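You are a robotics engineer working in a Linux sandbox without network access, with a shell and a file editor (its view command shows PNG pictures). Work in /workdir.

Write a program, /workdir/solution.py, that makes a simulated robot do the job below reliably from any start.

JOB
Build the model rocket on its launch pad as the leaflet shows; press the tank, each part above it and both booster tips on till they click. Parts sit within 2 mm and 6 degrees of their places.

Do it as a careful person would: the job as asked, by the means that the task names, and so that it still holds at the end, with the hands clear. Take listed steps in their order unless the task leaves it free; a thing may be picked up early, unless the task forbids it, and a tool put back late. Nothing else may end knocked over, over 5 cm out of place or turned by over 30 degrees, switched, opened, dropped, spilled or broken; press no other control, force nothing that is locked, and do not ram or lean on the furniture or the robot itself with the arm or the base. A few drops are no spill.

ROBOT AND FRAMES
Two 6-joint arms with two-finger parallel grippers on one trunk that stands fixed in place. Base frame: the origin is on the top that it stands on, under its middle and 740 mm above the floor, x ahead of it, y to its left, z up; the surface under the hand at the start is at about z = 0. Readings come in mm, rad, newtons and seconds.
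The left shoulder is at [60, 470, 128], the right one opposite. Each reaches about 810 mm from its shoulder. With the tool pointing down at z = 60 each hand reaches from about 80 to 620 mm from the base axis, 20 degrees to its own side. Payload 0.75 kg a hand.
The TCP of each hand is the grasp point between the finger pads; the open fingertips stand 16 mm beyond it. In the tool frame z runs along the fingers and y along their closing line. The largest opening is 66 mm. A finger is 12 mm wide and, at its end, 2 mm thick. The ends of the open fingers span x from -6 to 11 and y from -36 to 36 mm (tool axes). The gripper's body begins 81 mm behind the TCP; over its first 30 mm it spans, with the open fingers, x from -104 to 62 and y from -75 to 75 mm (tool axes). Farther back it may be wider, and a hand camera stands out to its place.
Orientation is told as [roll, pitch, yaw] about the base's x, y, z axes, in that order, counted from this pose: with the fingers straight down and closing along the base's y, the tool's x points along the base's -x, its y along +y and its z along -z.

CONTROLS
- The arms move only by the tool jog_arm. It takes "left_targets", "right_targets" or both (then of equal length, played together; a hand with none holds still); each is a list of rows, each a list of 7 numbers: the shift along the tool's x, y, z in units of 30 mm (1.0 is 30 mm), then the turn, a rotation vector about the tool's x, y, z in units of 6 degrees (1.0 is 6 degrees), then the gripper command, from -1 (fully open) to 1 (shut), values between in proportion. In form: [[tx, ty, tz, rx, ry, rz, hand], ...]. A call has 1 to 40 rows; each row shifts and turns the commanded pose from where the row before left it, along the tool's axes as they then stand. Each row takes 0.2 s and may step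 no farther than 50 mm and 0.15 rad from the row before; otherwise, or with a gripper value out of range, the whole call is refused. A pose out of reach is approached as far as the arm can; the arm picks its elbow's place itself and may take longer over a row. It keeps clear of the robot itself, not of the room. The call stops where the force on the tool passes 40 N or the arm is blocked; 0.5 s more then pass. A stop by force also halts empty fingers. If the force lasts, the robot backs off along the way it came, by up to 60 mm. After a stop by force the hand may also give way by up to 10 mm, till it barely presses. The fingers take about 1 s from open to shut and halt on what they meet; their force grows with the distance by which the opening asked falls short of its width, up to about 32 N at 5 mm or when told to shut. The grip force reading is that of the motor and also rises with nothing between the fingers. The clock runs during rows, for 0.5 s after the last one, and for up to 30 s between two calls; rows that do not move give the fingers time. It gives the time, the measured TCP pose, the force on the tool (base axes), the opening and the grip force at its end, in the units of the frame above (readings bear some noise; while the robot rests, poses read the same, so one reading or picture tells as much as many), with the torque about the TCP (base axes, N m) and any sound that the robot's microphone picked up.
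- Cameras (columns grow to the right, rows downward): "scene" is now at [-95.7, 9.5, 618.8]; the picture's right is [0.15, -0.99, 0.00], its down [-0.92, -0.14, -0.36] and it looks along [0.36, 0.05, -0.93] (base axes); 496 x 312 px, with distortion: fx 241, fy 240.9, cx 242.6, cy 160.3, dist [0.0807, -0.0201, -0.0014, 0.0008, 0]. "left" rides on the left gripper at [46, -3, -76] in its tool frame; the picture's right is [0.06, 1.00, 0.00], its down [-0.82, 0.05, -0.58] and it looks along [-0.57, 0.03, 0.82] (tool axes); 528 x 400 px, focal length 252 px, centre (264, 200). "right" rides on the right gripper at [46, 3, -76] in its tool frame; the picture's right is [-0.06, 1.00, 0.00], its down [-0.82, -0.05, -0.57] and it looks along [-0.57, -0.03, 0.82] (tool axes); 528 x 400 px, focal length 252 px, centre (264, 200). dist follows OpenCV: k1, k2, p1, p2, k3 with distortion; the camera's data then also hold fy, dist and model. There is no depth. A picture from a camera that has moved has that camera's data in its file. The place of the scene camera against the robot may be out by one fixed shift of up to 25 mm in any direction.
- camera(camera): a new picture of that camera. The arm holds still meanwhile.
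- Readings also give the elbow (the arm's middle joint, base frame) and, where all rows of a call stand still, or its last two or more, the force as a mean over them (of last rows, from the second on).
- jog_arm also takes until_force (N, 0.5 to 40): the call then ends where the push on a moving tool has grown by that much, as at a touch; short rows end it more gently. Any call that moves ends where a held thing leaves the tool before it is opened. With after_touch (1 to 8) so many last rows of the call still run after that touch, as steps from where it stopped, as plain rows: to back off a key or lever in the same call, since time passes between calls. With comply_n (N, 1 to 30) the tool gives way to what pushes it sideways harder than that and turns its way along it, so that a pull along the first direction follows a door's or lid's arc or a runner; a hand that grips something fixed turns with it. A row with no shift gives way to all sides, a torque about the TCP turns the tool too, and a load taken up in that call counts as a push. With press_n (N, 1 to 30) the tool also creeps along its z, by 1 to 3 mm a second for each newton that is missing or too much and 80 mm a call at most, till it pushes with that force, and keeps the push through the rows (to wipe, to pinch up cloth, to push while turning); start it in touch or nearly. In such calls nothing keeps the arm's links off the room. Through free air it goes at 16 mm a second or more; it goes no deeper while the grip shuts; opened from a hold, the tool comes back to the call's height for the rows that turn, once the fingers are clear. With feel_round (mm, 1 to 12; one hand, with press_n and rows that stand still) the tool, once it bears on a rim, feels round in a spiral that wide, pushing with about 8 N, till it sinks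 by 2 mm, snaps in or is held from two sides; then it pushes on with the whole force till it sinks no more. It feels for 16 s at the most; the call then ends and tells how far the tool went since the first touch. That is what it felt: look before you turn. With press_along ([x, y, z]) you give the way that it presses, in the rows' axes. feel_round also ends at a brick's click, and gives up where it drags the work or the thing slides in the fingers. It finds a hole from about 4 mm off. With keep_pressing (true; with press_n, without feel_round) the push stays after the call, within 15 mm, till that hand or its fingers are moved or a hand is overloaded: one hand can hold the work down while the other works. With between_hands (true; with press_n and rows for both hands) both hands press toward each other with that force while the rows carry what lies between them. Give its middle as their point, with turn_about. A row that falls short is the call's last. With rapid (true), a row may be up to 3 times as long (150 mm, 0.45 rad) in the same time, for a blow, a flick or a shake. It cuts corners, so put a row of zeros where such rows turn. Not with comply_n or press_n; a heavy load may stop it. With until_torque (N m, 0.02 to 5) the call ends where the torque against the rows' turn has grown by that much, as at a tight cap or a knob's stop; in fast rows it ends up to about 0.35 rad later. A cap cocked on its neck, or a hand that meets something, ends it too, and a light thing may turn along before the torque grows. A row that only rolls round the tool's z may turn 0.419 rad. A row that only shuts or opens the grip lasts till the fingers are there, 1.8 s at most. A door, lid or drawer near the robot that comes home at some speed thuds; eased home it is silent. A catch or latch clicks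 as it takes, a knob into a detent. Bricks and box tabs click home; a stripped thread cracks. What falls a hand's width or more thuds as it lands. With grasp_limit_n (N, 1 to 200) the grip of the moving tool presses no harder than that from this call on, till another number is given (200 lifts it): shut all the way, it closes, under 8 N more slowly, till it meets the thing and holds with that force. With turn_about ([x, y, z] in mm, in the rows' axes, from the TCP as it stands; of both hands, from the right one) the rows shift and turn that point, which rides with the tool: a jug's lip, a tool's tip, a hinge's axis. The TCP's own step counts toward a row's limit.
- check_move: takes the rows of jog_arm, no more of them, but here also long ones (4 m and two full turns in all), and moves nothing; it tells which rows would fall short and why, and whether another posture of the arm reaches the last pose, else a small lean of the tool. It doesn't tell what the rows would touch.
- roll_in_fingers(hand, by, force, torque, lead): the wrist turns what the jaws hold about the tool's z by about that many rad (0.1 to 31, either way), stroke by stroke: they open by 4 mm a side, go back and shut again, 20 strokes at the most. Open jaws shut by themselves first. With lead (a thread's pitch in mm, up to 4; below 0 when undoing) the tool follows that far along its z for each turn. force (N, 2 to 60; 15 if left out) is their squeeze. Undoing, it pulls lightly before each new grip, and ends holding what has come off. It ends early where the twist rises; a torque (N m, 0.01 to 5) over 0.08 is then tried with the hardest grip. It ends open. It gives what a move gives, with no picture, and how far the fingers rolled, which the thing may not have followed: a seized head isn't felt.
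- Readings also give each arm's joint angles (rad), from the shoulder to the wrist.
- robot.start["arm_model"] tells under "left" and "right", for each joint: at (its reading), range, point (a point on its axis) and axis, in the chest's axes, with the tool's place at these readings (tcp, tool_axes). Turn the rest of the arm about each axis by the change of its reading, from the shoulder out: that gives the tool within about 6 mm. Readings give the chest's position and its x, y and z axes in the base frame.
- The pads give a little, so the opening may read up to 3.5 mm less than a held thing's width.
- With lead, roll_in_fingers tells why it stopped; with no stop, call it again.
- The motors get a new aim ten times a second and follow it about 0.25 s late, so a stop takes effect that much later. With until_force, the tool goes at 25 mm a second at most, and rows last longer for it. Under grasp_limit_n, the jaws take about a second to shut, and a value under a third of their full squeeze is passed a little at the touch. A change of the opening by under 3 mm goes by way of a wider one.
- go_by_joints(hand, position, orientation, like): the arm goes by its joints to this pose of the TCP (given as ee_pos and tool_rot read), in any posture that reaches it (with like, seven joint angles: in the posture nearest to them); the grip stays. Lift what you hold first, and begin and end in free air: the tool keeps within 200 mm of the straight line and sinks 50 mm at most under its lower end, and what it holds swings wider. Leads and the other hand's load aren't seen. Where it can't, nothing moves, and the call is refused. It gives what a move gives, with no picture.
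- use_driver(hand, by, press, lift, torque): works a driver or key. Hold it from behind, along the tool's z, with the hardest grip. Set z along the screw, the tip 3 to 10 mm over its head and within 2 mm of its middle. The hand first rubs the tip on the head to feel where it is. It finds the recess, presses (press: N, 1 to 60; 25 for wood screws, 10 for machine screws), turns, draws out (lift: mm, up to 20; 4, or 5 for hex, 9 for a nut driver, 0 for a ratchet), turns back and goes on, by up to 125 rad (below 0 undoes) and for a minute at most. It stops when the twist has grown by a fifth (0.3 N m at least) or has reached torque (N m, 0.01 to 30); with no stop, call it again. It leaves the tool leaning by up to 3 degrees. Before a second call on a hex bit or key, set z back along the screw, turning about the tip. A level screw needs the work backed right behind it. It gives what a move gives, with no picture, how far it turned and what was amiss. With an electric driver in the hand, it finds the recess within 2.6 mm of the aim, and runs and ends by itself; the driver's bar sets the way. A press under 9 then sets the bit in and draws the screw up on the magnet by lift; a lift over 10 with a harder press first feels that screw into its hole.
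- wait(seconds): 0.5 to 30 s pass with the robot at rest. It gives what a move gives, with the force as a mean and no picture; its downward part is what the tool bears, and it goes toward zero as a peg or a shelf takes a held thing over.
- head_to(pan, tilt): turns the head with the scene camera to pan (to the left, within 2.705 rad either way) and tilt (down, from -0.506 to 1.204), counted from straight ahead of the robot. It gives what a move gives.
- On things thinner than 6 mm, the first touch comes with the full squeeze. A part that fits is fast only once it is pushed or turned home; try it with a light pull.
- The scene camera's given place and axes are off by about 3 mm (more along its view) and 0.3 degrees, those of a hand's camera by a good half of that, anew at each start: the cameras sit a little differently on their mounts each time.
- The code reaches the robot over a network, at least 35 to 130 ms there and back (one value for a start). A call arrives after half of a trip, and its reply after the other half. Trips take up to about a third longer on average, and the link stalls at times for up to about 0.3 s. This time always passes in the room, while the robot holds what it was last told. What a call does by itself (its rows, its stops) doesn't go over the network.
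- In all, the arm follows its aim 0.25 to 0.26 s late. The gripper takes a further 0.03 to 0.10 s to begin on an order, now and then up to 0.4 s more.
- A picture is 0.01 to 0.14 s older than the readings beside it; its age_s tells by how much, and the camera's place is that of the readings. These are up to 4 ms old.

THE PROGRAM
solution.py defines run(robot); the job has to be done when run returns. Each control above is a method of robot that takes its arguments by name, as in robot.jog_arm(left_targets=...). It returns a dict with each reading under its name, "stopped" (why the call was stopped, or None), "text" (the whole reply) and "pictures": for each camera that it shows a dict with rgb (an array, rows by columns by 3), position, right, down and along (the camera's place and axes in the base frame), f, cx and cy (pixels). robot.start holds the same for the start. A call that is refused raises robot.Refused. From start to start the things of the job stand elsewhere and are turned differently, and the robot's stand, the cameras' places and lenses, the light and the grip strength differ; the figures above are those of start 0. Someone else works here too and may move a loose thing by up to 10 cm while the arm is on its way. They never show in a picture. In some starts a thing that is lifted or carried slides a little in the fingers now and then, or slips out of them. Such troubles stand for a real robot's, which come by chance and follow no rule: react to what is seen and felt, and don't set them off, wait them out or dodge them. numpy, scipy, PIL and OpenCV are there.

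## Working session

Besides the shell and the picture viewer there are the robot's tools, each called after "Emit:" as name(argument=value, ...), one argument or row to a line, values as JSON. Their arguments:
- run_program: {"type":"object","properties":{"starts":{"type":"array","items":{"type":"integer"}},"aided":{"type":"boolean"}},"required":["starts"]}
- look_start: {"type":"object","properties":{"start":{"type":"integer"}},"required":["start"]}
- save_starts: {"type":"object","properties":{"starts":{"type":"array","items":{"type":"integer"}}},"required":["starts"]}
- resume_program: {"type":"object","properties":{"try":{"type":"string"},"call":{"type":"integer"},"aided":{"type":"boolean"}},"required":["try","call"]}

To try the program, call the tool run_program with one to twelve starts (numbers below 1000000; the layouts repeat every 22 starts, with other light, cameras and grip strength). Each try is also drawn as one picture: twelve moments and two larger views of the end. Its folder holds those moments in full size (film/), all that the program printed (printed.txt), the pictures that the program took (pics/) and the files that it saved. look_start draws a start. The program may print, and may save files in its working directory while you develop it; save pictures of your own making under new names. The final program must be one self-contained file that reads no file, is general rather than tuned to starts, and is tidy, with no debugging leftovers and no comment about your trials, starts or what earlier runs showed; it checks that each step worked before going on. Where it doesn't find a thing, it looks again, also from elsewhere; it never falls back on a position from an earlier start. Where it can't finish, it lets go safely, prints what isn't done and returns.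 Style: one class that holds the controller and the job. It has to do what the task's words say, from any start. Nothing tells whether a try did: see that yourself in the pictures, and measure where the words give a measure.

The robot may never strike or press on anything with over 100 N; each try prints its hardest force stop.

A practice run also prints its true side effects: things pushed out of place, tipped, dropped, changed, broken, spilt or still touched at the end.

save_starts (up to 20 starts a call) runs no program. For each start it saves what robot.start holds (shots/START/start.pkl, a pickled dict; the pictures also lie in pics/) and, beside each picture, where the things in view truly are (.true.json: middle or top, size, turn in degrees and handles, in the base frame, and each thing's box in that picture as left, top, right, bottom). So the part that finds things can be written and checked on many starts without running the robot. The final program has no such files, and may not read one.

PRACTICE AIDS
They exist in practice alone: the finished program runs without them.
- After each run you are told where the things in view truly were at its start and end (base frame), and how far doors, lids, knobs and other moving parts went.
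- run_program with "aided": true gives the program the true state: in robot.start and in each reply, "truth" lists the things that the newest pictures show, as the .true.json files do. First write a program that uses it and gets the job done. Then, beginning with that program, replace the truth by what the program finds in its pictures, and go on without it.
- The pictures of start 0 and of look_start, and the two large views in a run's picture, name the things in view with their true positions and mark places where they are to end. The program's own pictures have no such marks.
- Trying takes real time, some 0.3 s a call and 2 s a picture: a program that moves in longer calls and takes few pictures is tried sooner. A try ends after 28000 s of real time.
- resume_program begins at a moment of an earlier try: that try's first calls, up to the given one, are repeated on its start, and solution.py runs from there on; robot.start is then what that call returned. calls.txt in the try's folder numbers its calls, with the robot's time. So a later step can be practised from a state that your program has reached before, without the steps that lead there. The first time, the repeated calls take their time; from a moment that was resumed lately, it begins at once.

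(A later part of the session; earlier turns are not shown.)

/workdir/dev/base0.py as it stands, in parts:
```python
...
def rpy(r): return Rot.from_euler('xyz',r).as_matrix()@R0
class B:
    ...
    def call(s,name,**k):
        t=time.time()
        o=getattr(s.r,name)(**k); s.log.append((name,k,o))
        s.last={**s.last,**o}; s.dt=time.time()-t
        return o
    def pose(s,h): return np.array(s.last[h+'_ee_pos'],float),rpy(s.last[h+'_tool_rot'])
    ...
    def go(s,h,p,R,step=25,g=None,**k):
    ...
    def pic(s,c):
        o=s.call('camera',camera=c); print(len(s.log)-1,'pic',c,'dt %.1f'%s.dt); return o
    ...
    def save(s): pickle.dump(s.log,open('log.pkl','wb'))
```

Emit:
run_program(
  starts=[0],
  aided=true,
)

```text
start 0: the program ran to its end; ended at 80 s after 64 calls; force stops 0; side effects: none; picture: runs/003_start0/film.png
truly, at the start (base frame, mm): launch pad middle [139.0, -16.0, 18.0], turned -91.0 degrees; tail section middle [155.0, -255.0, 36.0], turned -50.0 degrees; fin middle [77.0, 248.0, 32.0], turned -1.0 degrees; fin middle [76.0, 202.0, 32.0], turned -1.0 degrees; fin middle [76.0, 156.0, 32.0], turned -1.0 degrees; fin middle [75.0, 110.0, 32.0], turned -1.0 degrees; booster middle [252.0, 135.0, 48.0], turned 26.0 degrees; booster middle [-43.0, 296.0, 48.0], turned -6.0 degrees; fuel tank middle [27.0, -206.0, 34.0], turned -91.0 degrees; booster tip middle [317.0, 248.0, 15.0], turned -132.0 degrees; booster tip middle [318.0, 155.0, 15.0], turned -142.0 degrees; stage adapter middle [305.0, -47.0, 16.0], turned -56.0 degrees; upper stage middle [243.0, -130.0, 25.0], turned 90.0 degrees; nose cone middle [167.0, -378.0, 24.0], turned 14.0 degrees; leaflet middle [489.0, 84.0, 133.0], turned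 -91.0 degrees; booster stand middle [244.0, 245.0, 18.0], turned -90.0 degrees
truly, at the end (base frame, mm): launch pad middle [139.0, -16.0, 18.0], turned -91.0 degrees; tail section middle [155.0, -255.0, 36.0], turned -50.0 degrees; fin middle [77.0, 248.0, 32.0], turned -1.0 degrees; fin middle [76.0, 202.0, 32.0], turned -1.0 degrees; fin middle [76.0, 156.0, 32.0], turned -1.0 degrees; fin middle [75.0, 110.0, 32.0], turned -1.0 degrees; booster middle [252.0, 135.0, 48.0], turned 26.0 degrees; booster middle [-43.0, 296.0, 48.0], turned -6.0 degrees; fuel tank middle [27.0, -206.0, 34.0], turned -91.0 degrees; booster tip middle [317.0, 248.0, 15.0], turned -132.0 degrees; booster tip middle [318.0, 155.0, 15.0], turned -142.0 degrees; stage adapter middle [305.0, -47.0, 16.0], turned -56.0 degrees; upper stage middle [243.0, -130.0, 25.0], turned 90.0 degrees; nose cone middle [167.0, -378.0, 24.0], turned 14.0 degrees; booster stand middle [244.0, 245.0, 18.0], turned -90.0 degrees; fin rack middle [75.0, 179.0, 8.0], turned -91.0 degrees
.8] [ 1.2 -0.9  0. ] F [-0.1, 0.3, 3.7] w 66.0 None pics [] dt 1.6
38 pic right dt 1.1
39 right t 46.1 to [ 167. -378.  170.] err [-3.3 -1.  25.4] [ 0.5 -0.1  0.1] F [0.4, -1.2, -4.4] w 66.0 None pics [] dt 1.1
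40 right t 49.6 to [305. -47. 170.] err [ 1.5 -2.7 31.6] [ 0.2 -0.2  0.1] F [-6.2, -12.4, -5.1] w 66.0 None pics [] dt 2.7
41 right t 51.2 to [305. -47.  60.] err [ 1.6  2.6 39.6] [ 0.8 -0.6  0.1] F [1.4, -0.2, 4.3] w 66.0 None pics [] dt 2.2
42 pic right dt 1.1
43 right t 54.2 to [ 300. -250.  250.] err [ 1.3  0.5 23.5] [-0.1  0.5  0. ] F [0.2, 0.1, -4.8] w 66.0 None pics [] dt 2.2
44 left t 56.2 to [304.7 287.6 170. ] err [ 1.4 -1.2  6.1] [-0.4 -0.6  0.1] F [0.9, -0.5, 3.0] w 66.0 None pics [] dt 1.7
45 left t 58.8 to [ 76. 202. 170.] err [ 2.7  3.6 -2.8] [ 0.7 -0.5  0. ] F [0.5, 6.9, -3.5] w 66.0 None pics [] dt 2.2
46 left t 60.1 to [ 76. 202.  90.] err [ 3.3 -1.1  3.3] [-0.2 -0.6 -0. ] F [0.3, -0.3, 3.2] w 66.0 None pics [] dt 1.5
47 pic left dt 1.1
48 left t 61.5 to [ 76. 202. 170.] err [ 1.7  3.1 -5.7] [ 1.2 -0.5  0.1] F [1.5, -0.7, -4.8] w 66.0 None pics [] dt 1.1
49 left t 64.9 to [ 77. 278. 170.] err [-0.2 -2.8 -0.2] [ 0.1 -0.6  0.2] F [-0.5, -6.2, 1.9] w 66.0 None pics [] dt 2.7
50 left t 66.2 to [ 77. 278.  90.] err [ 1.6 -1.3  2.7] [-0.1 -0.6  0.1] F [0.6, -0.5, 2.8] w 66.0 None pics [] dt 1.5
51 pic left dt 1.1
52 left t 67.7 to [ 77. 278. 170.] err [ 0.1  1.7 -4.6] [ 0.8 -0.5  0.2] F [0.2, -0.6, -5.3] w 66.0 None pics [] dt 1.5
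53 left t 71.0 to [252. 135. 170.] err [-1.5  2.7 -0.3] [ 0.3 -0.4 -0.7] F [-4.1, 8.4, -3.5] w 66.0 None pics [] dt 3.4
54 left t 72.0 to [252. 135. 130.] err [ 1.  -1.4  3. ] [-0.3 -0.7 -0.7] F [0.8, -0.4, 3.5] w 66.0 None pics [] dt 0.9
55 pic left dt 1.1
56 left t 73.0 to [252. 135. 170.] err [-1.1  2.2 -8.9] [ 1.2  0.1 -0.6] F [0.6, -0.8, -4.5] w 66.0 None pics [] dt 1.1
57 left t 74.7 to [317. 248. 170.] err [ 2.2 -3.  -3.2] [0.5 0.3 0.2] F [6.8, -6.8, 1.7] w 66.0 None pics [] dt 2.0
58 left t 76.3 to [317. 248.  60.] err [ 0.4 -1.6  4.3] [-0.2 -0.4 -0. ] F [1.0, 0.1, 2.5] w 66.0 None pics [] dt 1.8
59 pic left dt 1.1
60 left t 77.9 to [317. 248. 170.] err [-0.3 -0.8 -8.1] [0.9 0.8 0.1] F [-0.4, -0.6, -5.1] w 66.0 None pics [] dt 1.6
61 left t 79.1 to [244. 245. 170.] err [ 5.  -0.9 -1.1] [ 0.5  0.1 -0.1] F [6.2, -5.1, 2.4] w 66.0 None pics [] dt 0.9
62 left t 80.2 to [244. 245. 100.] err [ 1.  -0.4  5.2] [-0.2 -0.5 -0. ] F [2.7, -1.0, 3.6] w 66.0 None pics [] dt 1.3
63 pic left dt 1.0
64 pic scene dt 0.9
```

```bash
cd /workdir; ls -R runs/003_start0 | head -90; head -c 9000 runs/003_start0/printed.txt | cut -c1-400; head -20 runs/003_start0/calls.txt | cut -c1-250
```

```text
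runs/003_start0:
calls.txt
film
film.png
log.pkl
pics
printed.txt
solution.py

runs/003_start0/film:
00_0s.png
01_6s.png
02_18s.png
03_24s.png
04_30s.png
05_43s.png
06_50s.png
07_62s.png
08_68s.png
09_73s.png
10_80s.png
11_80s.png

runs/003_start0/pics:
000_left.json
000_left.png
000_right.json
000_right.png
000_scene.json
000_scene.png
002_right.json
002_right.png
007_right.json
007_right.png
011_right.json
011_right.png
016_right.json
016_right.png
021_right.json
021_right.png
026_right.json
026_right.png
030_right.json
030_right.png
035_right.json
035_right.png
040_right.json
040_right.png
045_right.json
045_right.png
050_right.json
050_right.png
056_left.json
056_left.png
061_left.json
061_left.png
066_left.json
066_left.png
071_left.json
071_left.png
076_left.json
076_left.png
077_scene.json
077_scene.png
/workdir/runs/003_start0 ['.link', 'solution.py', 'printed.txt', 'pics']
[{'name': 'launch pad', 'centre': [139.0, -16.0, 18.0], 'size': [144.0, 144.0, 35.0], 'yaw': -91.0, 'tilt': 0, 'foot_top_z': [0.0, 35.0]}, {'name': 'tail section', 'centre': [155.0, -255.0, 36.0], 'size': [52.0, 52.0, 72.0], 'yaw': -50.0, 'tilt': 0, 'foot_top_z': [0.0, 72.0]}, {'name': 'fin', 'centre': [77.0, 248.0, 32.0], 'size': [50.0, 10.0, 54.0], 'yaw': -1.0, 'tilt': 0, 'foot_top_z': [5.0, 59.
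1 right t 2.2 to [ 200. -150.  220.] err [ 0.6 -0.1 -2.5] [-0.1 -0.   0.3] F [4.9, 8.5, 2.9] w 66.0 None pics [] dt 1.9
time: 2.2
left_ee_pos: [304.2, 288.0, 322.9]
left_tool_rot: [0.012, 0.017, -0.004]
left_wrist_force: [-4.0, 2.5, -3.4]
left_ft_torque: [-0.05, -0.11, 0.03]
left_grip_width: 66.0
left_gripper_force: 0.0
left_joint angles: [0.641, -0.122, 0.0, 1.389, 0.0, 1.895, 0.637]
left_elbow: [78.9, 455.3, 432.9]
right_ee_pos: [200.6, -150.1, 217.5]
right_tool_rot: [-0.002, 0.0, 0.005]
right_wrist_force: [4.9, 8.5, 2.9]
right_ft_torque: [-0.06, 0.04, 0.14]
right_grip_width: 66.0
right_gripper_force: 0.1
right_joint angles: [1.157, -0.031, 0.0, 1.644, 0.0, 1.531, 1.152]
right_elbow: [80.9, -425.4, 432.3]
right joints allow a turn about the tool's z of: [1.745, -4.189]
chest position: [-0.1, 0.0, 127.9]
chest axes: [[1.0, 0.0, 0.0], [0.0, 1.0, 0.0], [0.0, 0.0, 1.0]]
head pan, tilt: [0.147, 1.201]
dict_keys(['stopped', 'text', 'time', 'left_ee_pos', 'left_tool_rot', 'left_wrist_force', 'left_ft_torque', 'left_grip_width', 'left_gripper_force', 'left_joint angles', 'left_elbow', 'right_ee_pos', 'right_tool_rot', 'right_wrist_force', 'right_ft_torque', 'right_grip_width', 'right_gripper_force', 'right_joint angles', 'right_elbow', "right joints allow a turn about the tool's z of", 'chest posi
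2 pic right dt 1.1
taken
dict_keys(['stopped', 'text', 'taken', 'truth', 'pictures'])
3 right t 3.2 to [ 200. -150.  170.] err [ 0.4 -2.3  4.9] [ 0.8 -0.6 -0.3] F [0.9, 0.5, 3.9] w 66.0 None pics [] dt 0.9
4 right t 5.0 to [139. -16. 170.] err [ 2.4 -2.8  0.9] [-0.1 -0.6 -0. ] F [-1.4, -12.7, -3.8] w 66.0 None pics [] dt 1.9
5 right t 5.7 to [139. -16. 150.] err [3.1 0.7 6.5] [ 0.7 -0.7 -0.1] F [1.4, 1.0, 3.6] w 66.0 None pics [] dt 0.7
6 pic right dt 1.3
7 right t 6.5 to [139. -16. 170.] err [ 2.4 -2.6 -2.9] [-0.5 -0.5 -0.1] F [-0.8, -6.5, -4.3] w 66.0 None pics [] dt 0.9
8 right t 7.3 to [139. -16. 170.] err [ 2.3 -2.5 -1.9] [-0.5 -0.5 -0.1] F [-0.9, -7.7, -3.9] w 66.0 None pics [] dt 0.6
9 right t 8.7 to [139. -16.  70.] err [3.5 3.3 5.8] [ 0.7 -0.7 -0.1] F [0.3, 0.6, 3.0] w 66.0 None pics [] dt 1.0
10 pic right dt 0.9
11 right t 10.1 to [139. -16. 170.] err [  2.1  -3.8 -13.4] [-1.3 -0.4 -0.2] F [0.7, 0.1, -3.8] w 66.0 None pics [] dt 1.0
12 right t 12.0 to [139. -16. 170.] err [ 0.7 -2.1 -5.3] [-1.  -0.5 -0.6] F [-1.1, -4.8, -4.0] w 66.0 None pics [] dt 1.6
13 right t 13.6 to [139. -16.  60.] err [1.2 1.5 6. ] [ 0.6 -0.7 -0.4] F [1.3, 2.0, 3.2] w 66.0 None pics [] dt 1.7
14 pic right dt 1.0
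15 right t 15.2 to [139. -16. 170.] err [ 0.4 -2.5 -9.7] [-1.4 -0.5 -0.3] F [0.0, 0.0, -4.6] w 66.0 None pics [] dt 1.1
16 right t 17.9 to [ 155. -255.  170.] err [-0.3  1.6 -0.4] [ 0.6 -0.4  0.4] F [2.5, 6.7, 2.1] w 66.0 None pics [] dt 1.8
17 right t 19.1 to [ 155. -255.  100.] err [ 0.5 -0.2  3.5] [ 1.  -0.7 -0.1] F [-0.9, 1.3, 3.5] w 66.0 None pics [] dt 1.5
18 pic right dt 0.9
19 right t 20.3 to [ 155. -255.  170.] err [-1.4 -2.2 -4.9] [-0.3 -0.2 -0.2] F [1.1, 0.7, -4.6] w 66.0 None pics [] dt 1.0
20 right t 22.9 to [ 140.5 -292.3  170. ] err [-0.   1.2  1.7] [ 0.9 -0.6 -0.2] F [1.3, 6.5, 2.6] w 66.0 None pics [] dt 1.9
21 right t 24.1 to [ 140.5 -292.3  100. ] err [2.4 1.7 3.7] [ 1.3 -0.7 -0.1] F [-1.7, 1.0, 3.6] w 66.0 None pics [] dt 0.9
22 pic right dt 1.2
23 right t 25.3 to [ 140.5 -292.3  170. ] err [ 1.5 -2.9 -6.3] [-0.1 -0.2 -0.1] F [-1.9, 1.2, -5.3] w 66.0 None pics [] dt 1.0
24 right t 27.8 to [  27. -206.  170.] err [ 1.2 -3.8 -2.5] [ 0.  -1.   0.3] F [2.0, -7.3, -3.1] w 66.0 None pics [] dt 1.8
25 right t 29.0 to [  27. -206.  100.] err [2.  2.3 3.6] [ 0.8 -0.8  0.1] F [-0.9, 0.8, 3.4] w 66.0 None pics [] dt 0.9
26 pic right dt 1.0
27 right t 30.2 to [  27. -206.  170.] err [ 1.2 -2.3 -8. ] [-0.6 -1.1  0.1] F [2.2, -0.3, -4.6] w 66.0 None pics [] dt 0.9
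28 right t 32.8 to [  12.5 -243.3  170. ] err [ 1.8  1.3 -0.5] [ 0.4 -1.1 -0.8] F [-1.4, 6.6, 1.8] w 66.0 None pics [] dt 2.0
29 right t 33.9 to [  12.5 -243.3  100. ] err [0.9 1.4 3.6] [ 1.  -1.  -0.2] F [-0.5, 1.3, 3.4] w 66.0 None pics [] dt 0.9
30 pic right dt 1.0
31 right t 35.1 to [  12.5 -243.3  170. ] err [ 1.8 -4.1 -3.9] [-0.2 -1.3 -0.3] F [1.4, 0.3, -5.1] w 66.0 None pics [] dt 0.9
32 right t 37.9 to [ 243. -130.  170.] err [-3.7 -1.9  0.9] [ 0.2 -0.5  0.6] F [-4.6, -7.5, -3.7] w 66.0 None pics [] dt 1.8
33 right t 39.2 to [ 243. -130.   70.] err [0.9 3.7 5.1] [ 0.9 -0.8  0.4] F [-0.9, 0.8, 3.2] w 66.0 None pics [] dt 1.5
34 pic right dt 1.0
35 right t 40.7 to [ 243. -130.  170.] err [-2.1 -1.8 -7.8] [-0.7 -0.   0.3] F [-0.6, 0.5, -3.9] w 66.0 None pics [] dt 1.1
36 right t 43.4 to [ 167. -378.  170.] err [-1.   2.   0.2] [ 1.1 -0.8  0. ] F [2.3, 3.8, 2.3] w 66.0 None pics [] dt 2.4
37 right t 44.7 to [ 167. -378.   70.] err [-0.8  2.5 32.8] [ 1.2 -0.9  0. ] F [-0.1, 0.3, 3.7] w 66.0 None pics [] dt 1.6
38 pic right dt 1.1
39 right t 46.1 to [ 167. -378.  170.] err [-3.3 -1.  25.4] [ 0.5 -0.1  0.1] F [0.4, -1.2, -4.4] w 66.0 None pics [] dt 1.1
40 right t 49.6 to [305. -47. 170.] err [ 1.5 -2.7 31.6] [ 0.2 -0.2  0.1] F [-6.2, -12.4, -5.1] w 66.0 None pics [] dt 2.7
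41 right t 51.2 to [305. -47.  60.] err [ 1.6  2.6 39.6] [ 0.8 -0.6  0.1] F [1.4, -0.2, 4.3] w 66.0 None pics [] dt 2.2
42 pic right dt 1.1
43 right t 54.2 to [ 300. -250.  250.] err [ 1.3  0.5 23.5] [-0.1  0.5  0. ] F [0.2, 0.1, -4.8] w 66.0 None pics [] dt 2.2
44 left t 56.2 to [304.7 287.6 170. ] err [ 1.4 -1.2  6.1] [-0.4 -0.6  0.1] F [0.9, -0.5, 3.0] w 66.0 None pics [] dt 1.7
45 left t 58.8 to [ 76. 202. 170.] err [ 2.7  3.6 -2.8] [ 0.7 -0.5  0. ] F [0.5, 6.9, -3.5] w 66.0 None pics [] dt 2.2
46 left t 60.1 to [ 76. 202.  90.] err [ 3.3 -1.1  3.3] [-0.2 -0.6 -0. ] F [0.3, -0.3, 3.2] w 66.0 None pics [] dt 1.5
47 pic left dt 1.1
48 left t 61.5 to [ 76. 202. 170.] err [ 1.7  3.1 -5.7] [ 1.2 -0.5  0.1] F [1.5, -0.7, -4.8] w 66.0 None pics [] dt 1.1
49 left t 64.9 to [ 77. 278. 170.] err [-0.2 -2.8 -0.2] [ 0.1 -0.6  0.2] F [-0.5, -6.2, 1.9] w 66.0 None pics [] dt 2.7
50 left t 66.2 to [ 77. 278.  90.] err [ 1.6 -1.3  2.7] [-0.1 -0.6  0.1] F [0.6, -0.5, 2.8] w 66.0 None pics [] dt 1.5
51 pic left dt 1.1
52 left t 67.7 to [ 77. 278. 170.] err [ 0.1  1.7 -4.6] [ 0.8 -0.5  0.2] F [0.2, -0.6, -5.3] w 66.0 None pics [] dt 1.5
53 left t 71.0 to [252. 135. 170.] err [-1.5  2.7 -0.3] [ 0.3 -0.4 -0.7] F [-4.1, 8.4, -3.5] w 66.0 None pics [] dt 3.4
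54 left t 72.0 to [252. 135. 130.] err [ 1.  -1.4  3. ] [-0.3 -0.7 -0.7] F [0.8, -0.4, 3.5] w 66.0 None pics [] dt 0.9
55 pic left dt 1.1
56 left t 73.0 to [252. 135. 170.] err [-1.1  2.2 -8.9] [ 1.2  0.1 -0.6] F [0.6, -0.8, -4.5] w 66.0 None pics [] dt 1.1
57 left t 74.7 to [317. 248. 170.] err [ 2.2 -3.  -3.2] [0.5 0.3 0.2] F [6.8, -6.8, 
1 2.2 s jog_arm
2 2.2 s camera
3 3.2 s jog_arm
4 5.0 s jog_arm
5 5.7 s jog_arm
6 5.8 s camera
7 6.5 s jog_arm
8 7.3 s jog_arm
9 8.7 s jog_arm
10 8.7 s camera
11 10.1 s jog_arm
12 12.0 s jog_arm
13 13.6 s jog_arm
14 13.6 s camera
15 15.2 s jog_arm
16 17.9 s jog_arm
17 19.1 s jog_arm
18 19.2 s camera
19 20.3 s jog_arm
20 22.9 s jog_arm
```

View /workdir/runs/003_start0/film.png

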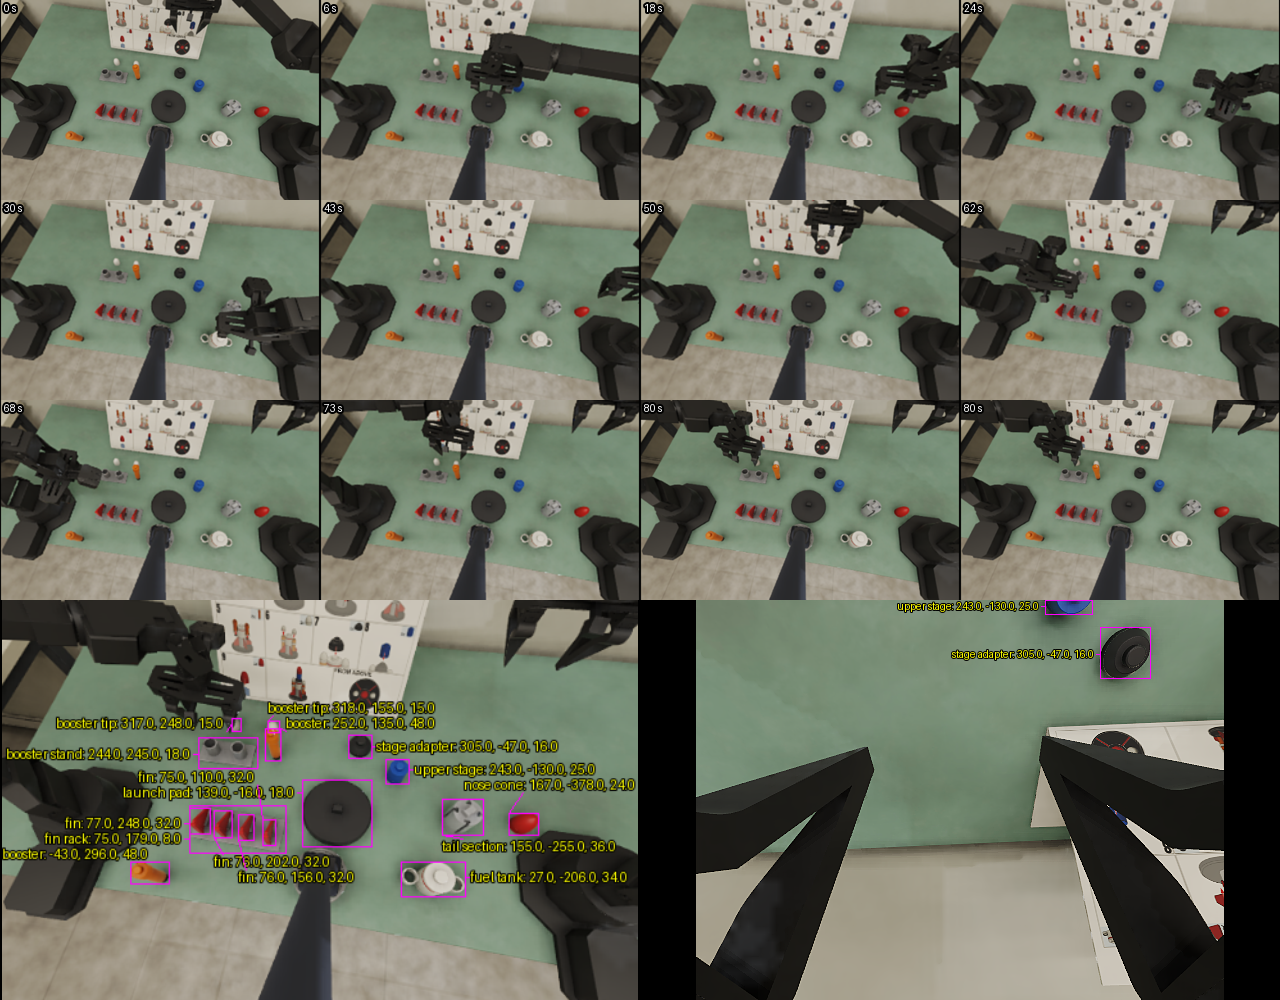

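```bash
cd /workdir; python3 -c "
import pickle,cv2,numpy as np
L=pickle.load(open('runs/003_start0/log.pkl','rb'))
print(L[37][2]['text']); print(L[1][2].keys()); print(L[2][2]['taken'])
print(L[10][2]['truth'][:2])
ims=[(i,o['pictures']) for i,(n,k,o) in enumerate(L) if n=='camera']
t=[]
for i,p in ims:
    for c,d in p.items():
        if c=='scene': continue
        im=cv2.resize(d['rgb'][::-1,::-1,::-1][100:],None,fx=1.8,fy=1.8,interpolation=cv2.INTER_CUBIC)
        cv2.putText(im,str(i),(5,25),0,1,(0,255,255),2); t.append(im)
print(len(t))
for k in (0,1):
  s=t[1+k*8:9+k*8]
  while len(s)<8: s.append(0*t[0])
  cv2.imwrite(f'/tmp/m{k}.png',np.vstack([np.hstack(s[j:j+2]) for j in range(0,8,2)]))
"
```

```text
time: 44.7
left_ee_pos: [304.7, 287.5, 322.9]
left_tool_rot: [0.012, 0.019, -0.003]
left_wrist_force: [0.1, 0.6, -0.2]
left_ft_torque: [0.02, -0.05, 0.03]
left_grip_width: 66.0
left_gripper_force: 0.0
left_joint angles: [0.641, -0.119, 0.0, 1.386, 0.002, 1.897, 0.637]
left_elbow: [78.7, 456.7, 431.3]
right_ee_pos: [166.2, -375.5, 102.8]
right_tool_rot: [0.021, -0.016, 0.0]
right_wrist_force: [-0.1, 0.3, 3.7]
right_ft_torque: [-0.11, 0.01, 0.0]
right_grip_width: 66.0
right_gripper_force: 0.1
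right_joint angles: [0.719, -0.702, 0.0, 2.588, 0.005, 1.229, 0.716]
right_elbow: [-49.1, -566.6, 397.7]
right hand out of reach, approached as far as the arm can: row 3 (row 3: the arm would meet the robot's body; short by 6.0 mm and 0.0 rad)
right joints allow a turn about the tool's z of: [2.269, -3.665]
chest position: [-0.1, 0.0, 127.9]
chest axes: [[1.0, 0.0, 0.0], [0.0, 1.0, 0.0], [0.0, 0.0, 1.0]]
head pan, tilt: [0.147, 1.201]
dict_keys(['stopped', 'text', 'time', 'left_ee_pos', 'left_tool_rot', 'left_wrist_force', 'left_ft_torque', 'left_grip_width', 'left_gripper_force', 'left_joint angles', 'left_elbow', 'right_ee_pos', 'right_tool_rot', 'right_wrist_force', 'right_ft_torque', 'right_grip_width', 'right_gripper_force', 'right_joint angles', 'right_elbow', "right joints allow a turn about the tool's z of", 'chest position', 'chest axes', 'head pan, tilt', 'truth', 'pictures'])

[{'name': 'launch pad', 'centre': [139.0, -16.0, 18.0], 'size': [144.0, 144.0, 35.0], 'yaw': -91.0, 'tilt': 0, 'foot_top_z': [0.0, 35.0]}, {'name': 'tail section', 'centre': [155.0, -255.0, 36.0], 'size': [52.0, 52.0, 72.0], 'yaw': -50.0, 'tilt': 0, 'foot_top_z': [0.0, 72.0]}]
16
```

View /tmp/m0.png

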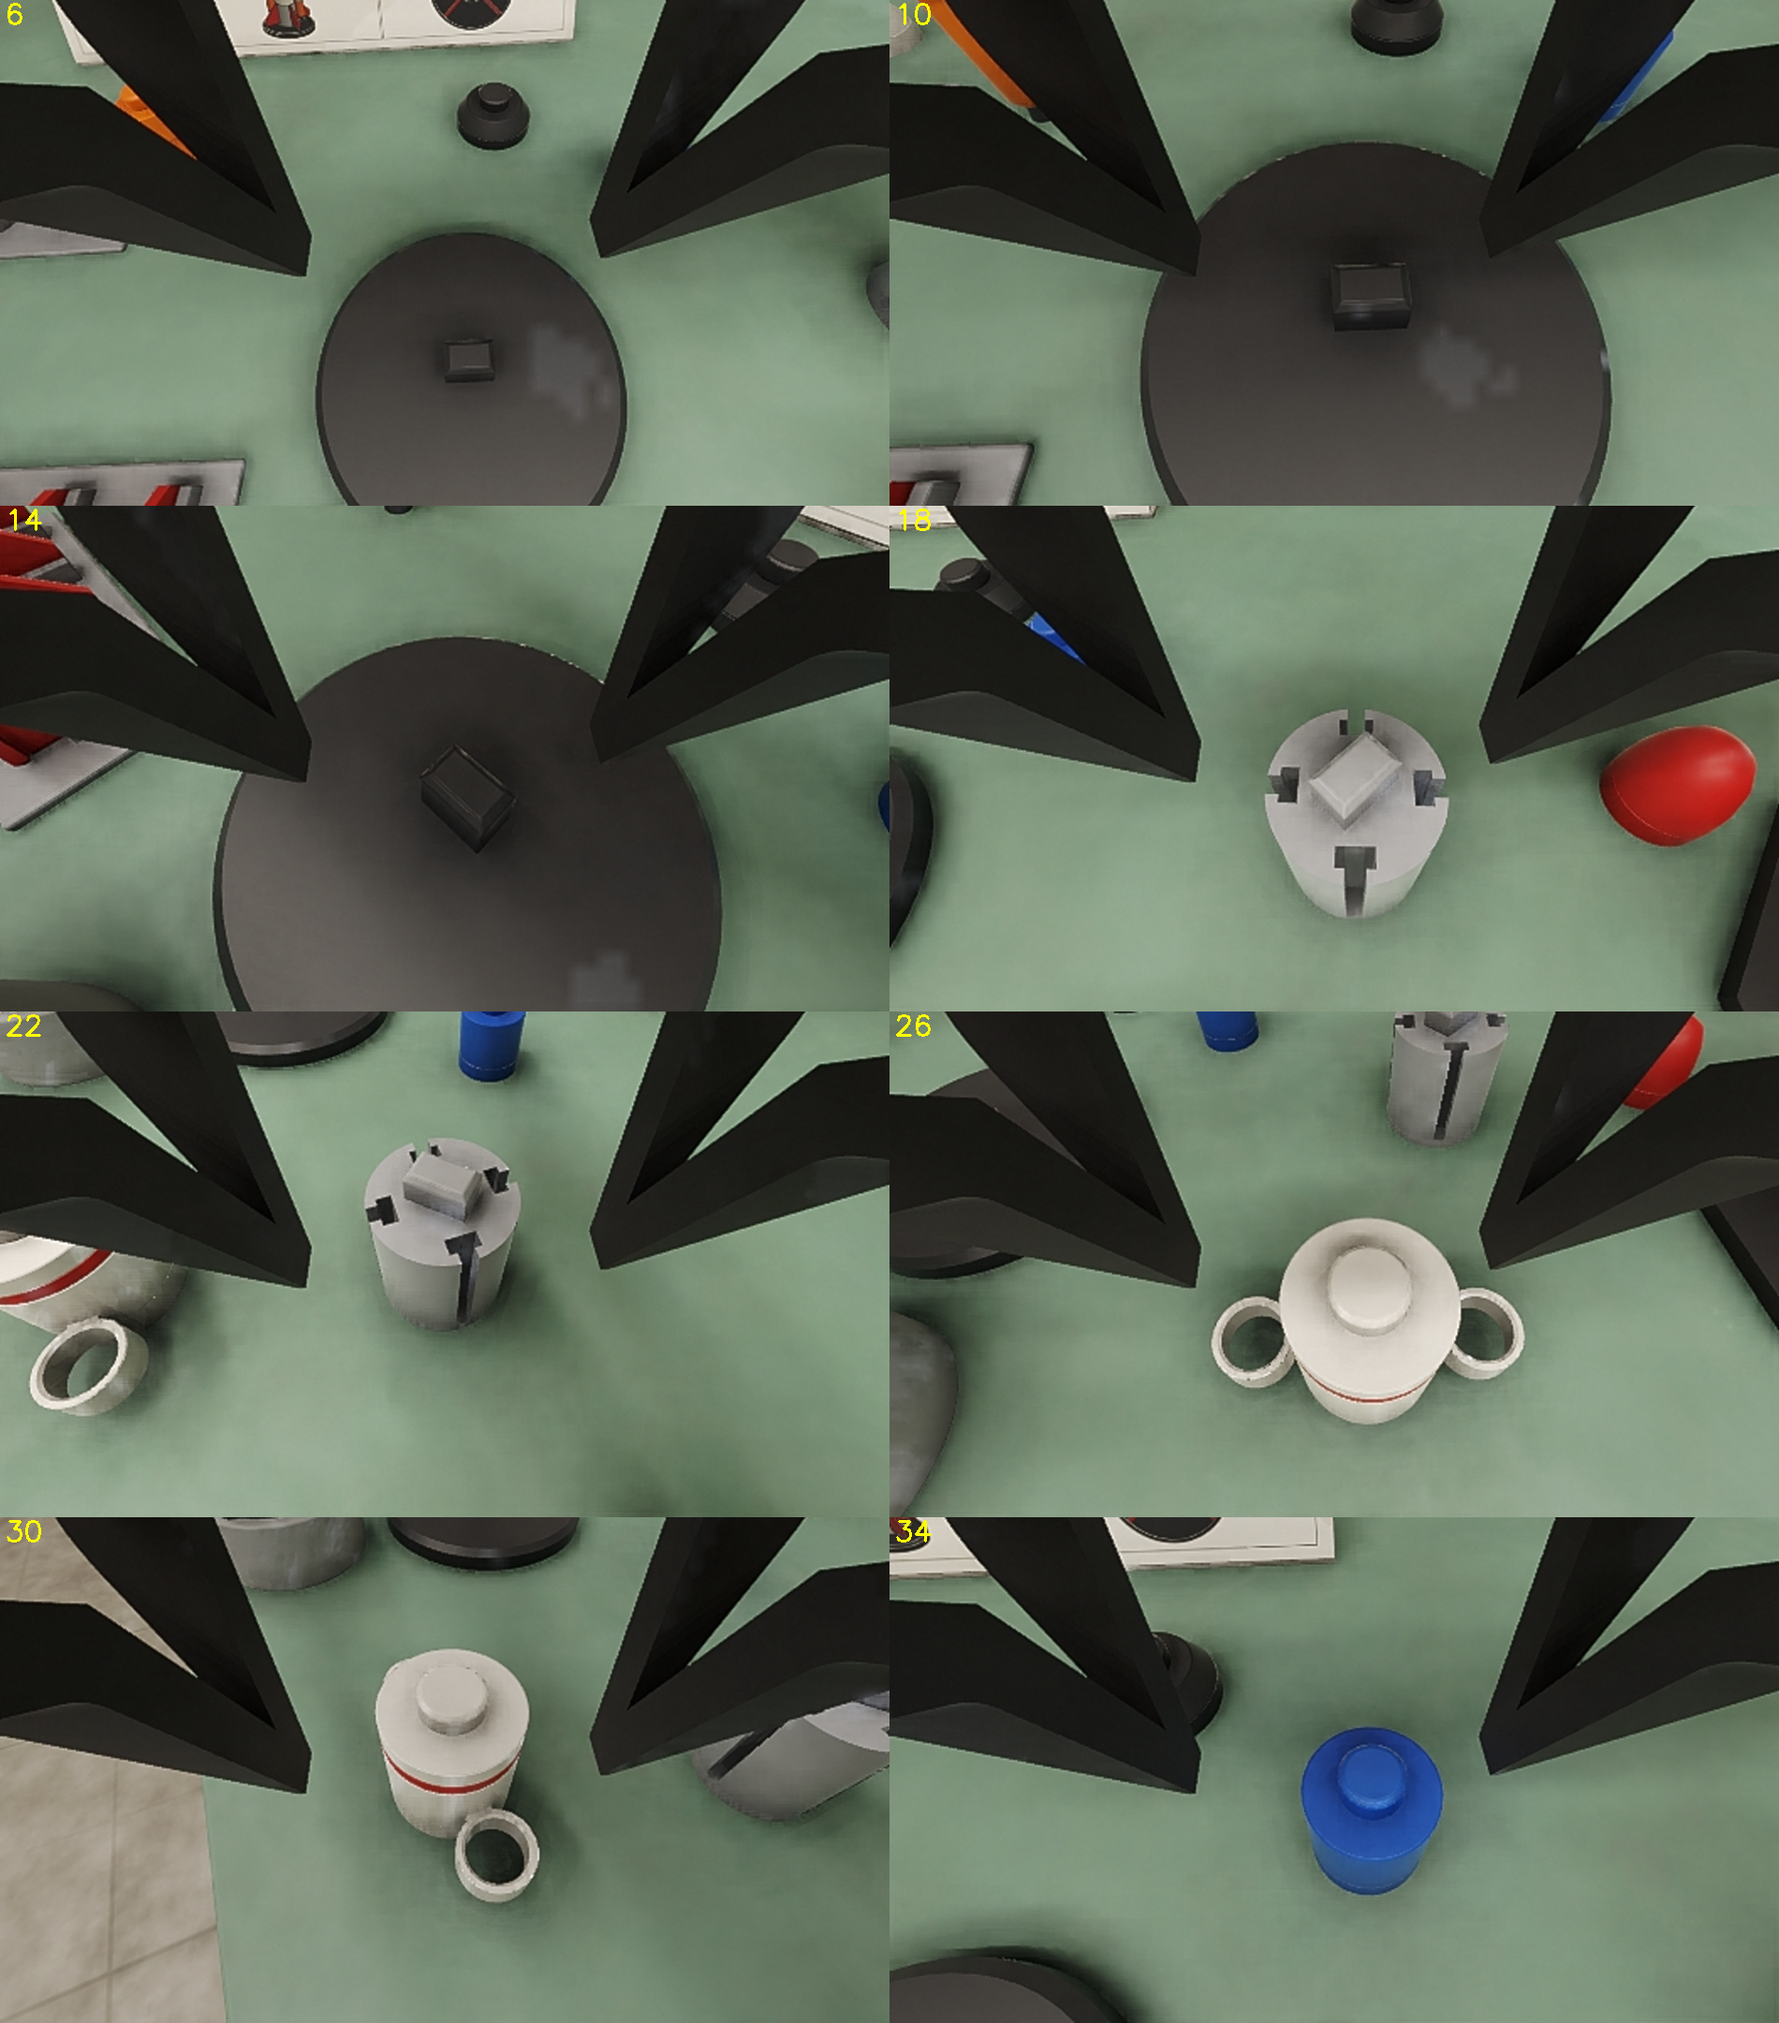

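View /tmp/m1.png

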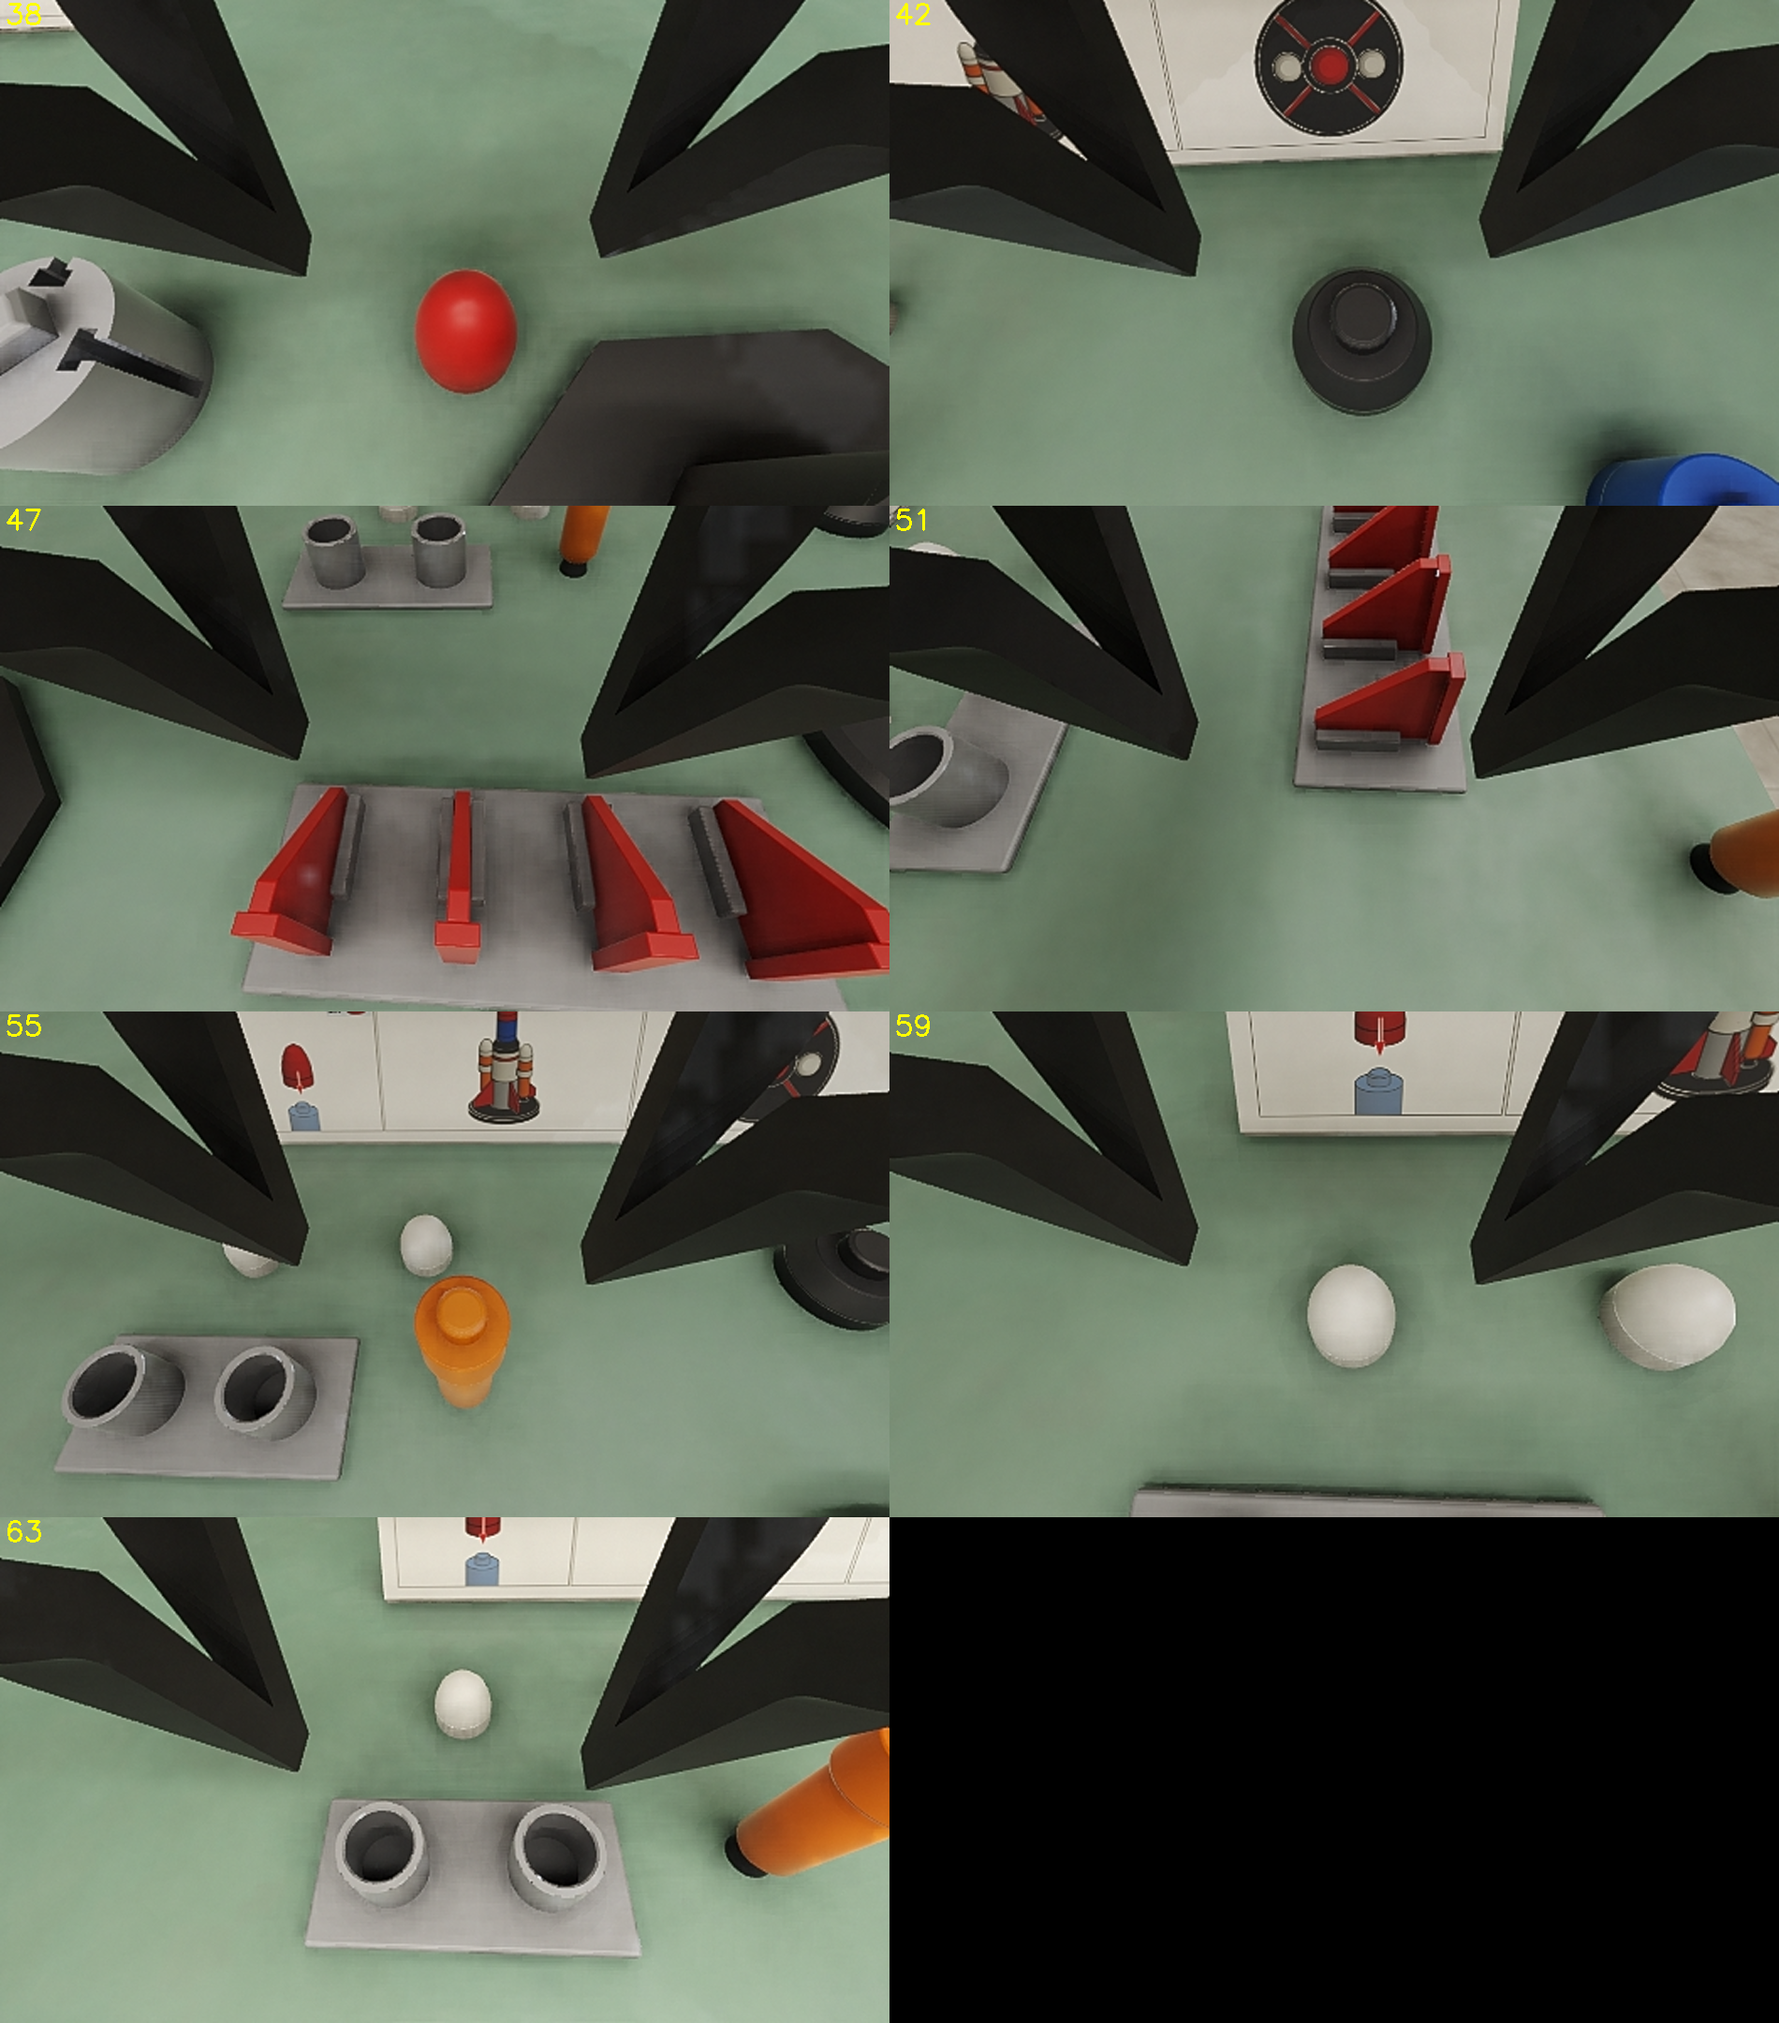

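```bash
cd /workdir; cat dev/base0.py - > solution.py <<'EOF'
def run(robot):
    b=B(robot)
    h='right'
    def show(tag,o):
        p,R=b.cmd[h]; q,Q=b.pose(h)
        print(tag,'t',o['time'],'err',(q-p).round(1),np.degrees(Rot.from_matrix(Q@R.T).as_rotvec()).round(2),'F',o[h+'_wrist_force'],o[h+'_ft_torque'],o[h+'_joint angles'],'dt %.1f'%b.dt)
    try:
        R=rpy([0,0,0])
        b.go(h,[170,-16,200],R)
        for w in (0.5,0.5,1,1,2,4,8,16): show('wait',b.call('wait',seconds=w))
        b.go(h,[170,-16,120],R)
        for w in (0.5,0.5,1,1,2,4,8,16): show('wait',b.call('wait',seconds=w))
        p=np.array([170,-16,120.])
        for d in ([1,0,0],[1,0,0],[1,0,0],[-1,0,0],[-1,0,0],[-1,0,0],[0,1,0],[0,1,0],[0,1,0],[0,0,-1],[0,0,-1],[0,0,-1]):
            p=p+d; b.go(h,p,R); print('   ',b.pose(h)[0])
        # dither
        b.go(h,[170,-16,200],R); b.go(h,[170,-16,120],R)
        rows=[];prev=np.zeros(3)
        for i,a in enumerate([8,8,6,6,4.5,4.5,3,3,2,2,1,1,0]):
            q=np.array([1,1,1.5])*a*(-1)**i
            rows.append([*(R.T@(q-prev)/30),0,0,0,-1]); prev=q
        show('dither',b.call('jog_arm',right_targets=[[float(x) for x in r] for r in rows]))
        show('wait',b.call('wait',seconds=1))
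        o=b.call('go_by_joints',hand=h,position=[200,-100,200],orientation=[0,0,0.5]); b.cmd[h]=(np.array([200,-100,200.]),rpy([0,0,.5])); show('gbj',o); print(o['text'])
        show('wait',b.call('wait',seconds=10))
        o=b.call('check_move',right_targets=b.rows(h,np.array([167,-378,30.]),rpy([0,0,0]),step=100,rstep=1)); print(o, b.dt)
        o=b.call('check_move',right_targets=b.rows(h,np.array([167,-378,30.]),rpy([0,0,0.7]),step=1000,rstep=1)); print(o, b.dt)
        o=b.call('check_move',right_targets=b.rows(h,np.array([267,-278,30.]),rpy([0,0,0.7]),step=1000,rstep=1)); print(o, b.dt)
        for g in (0.5,1,0,-1):
            o=b.call('jog_arm',right_targets=[[0,0,0,0,0,0,g]]); print(g,o['time'],o['right_grip_width'],o['right_gripper_force']); b.pic(h)
    finally: b.save()
EOF
```

```text
(no output)
```

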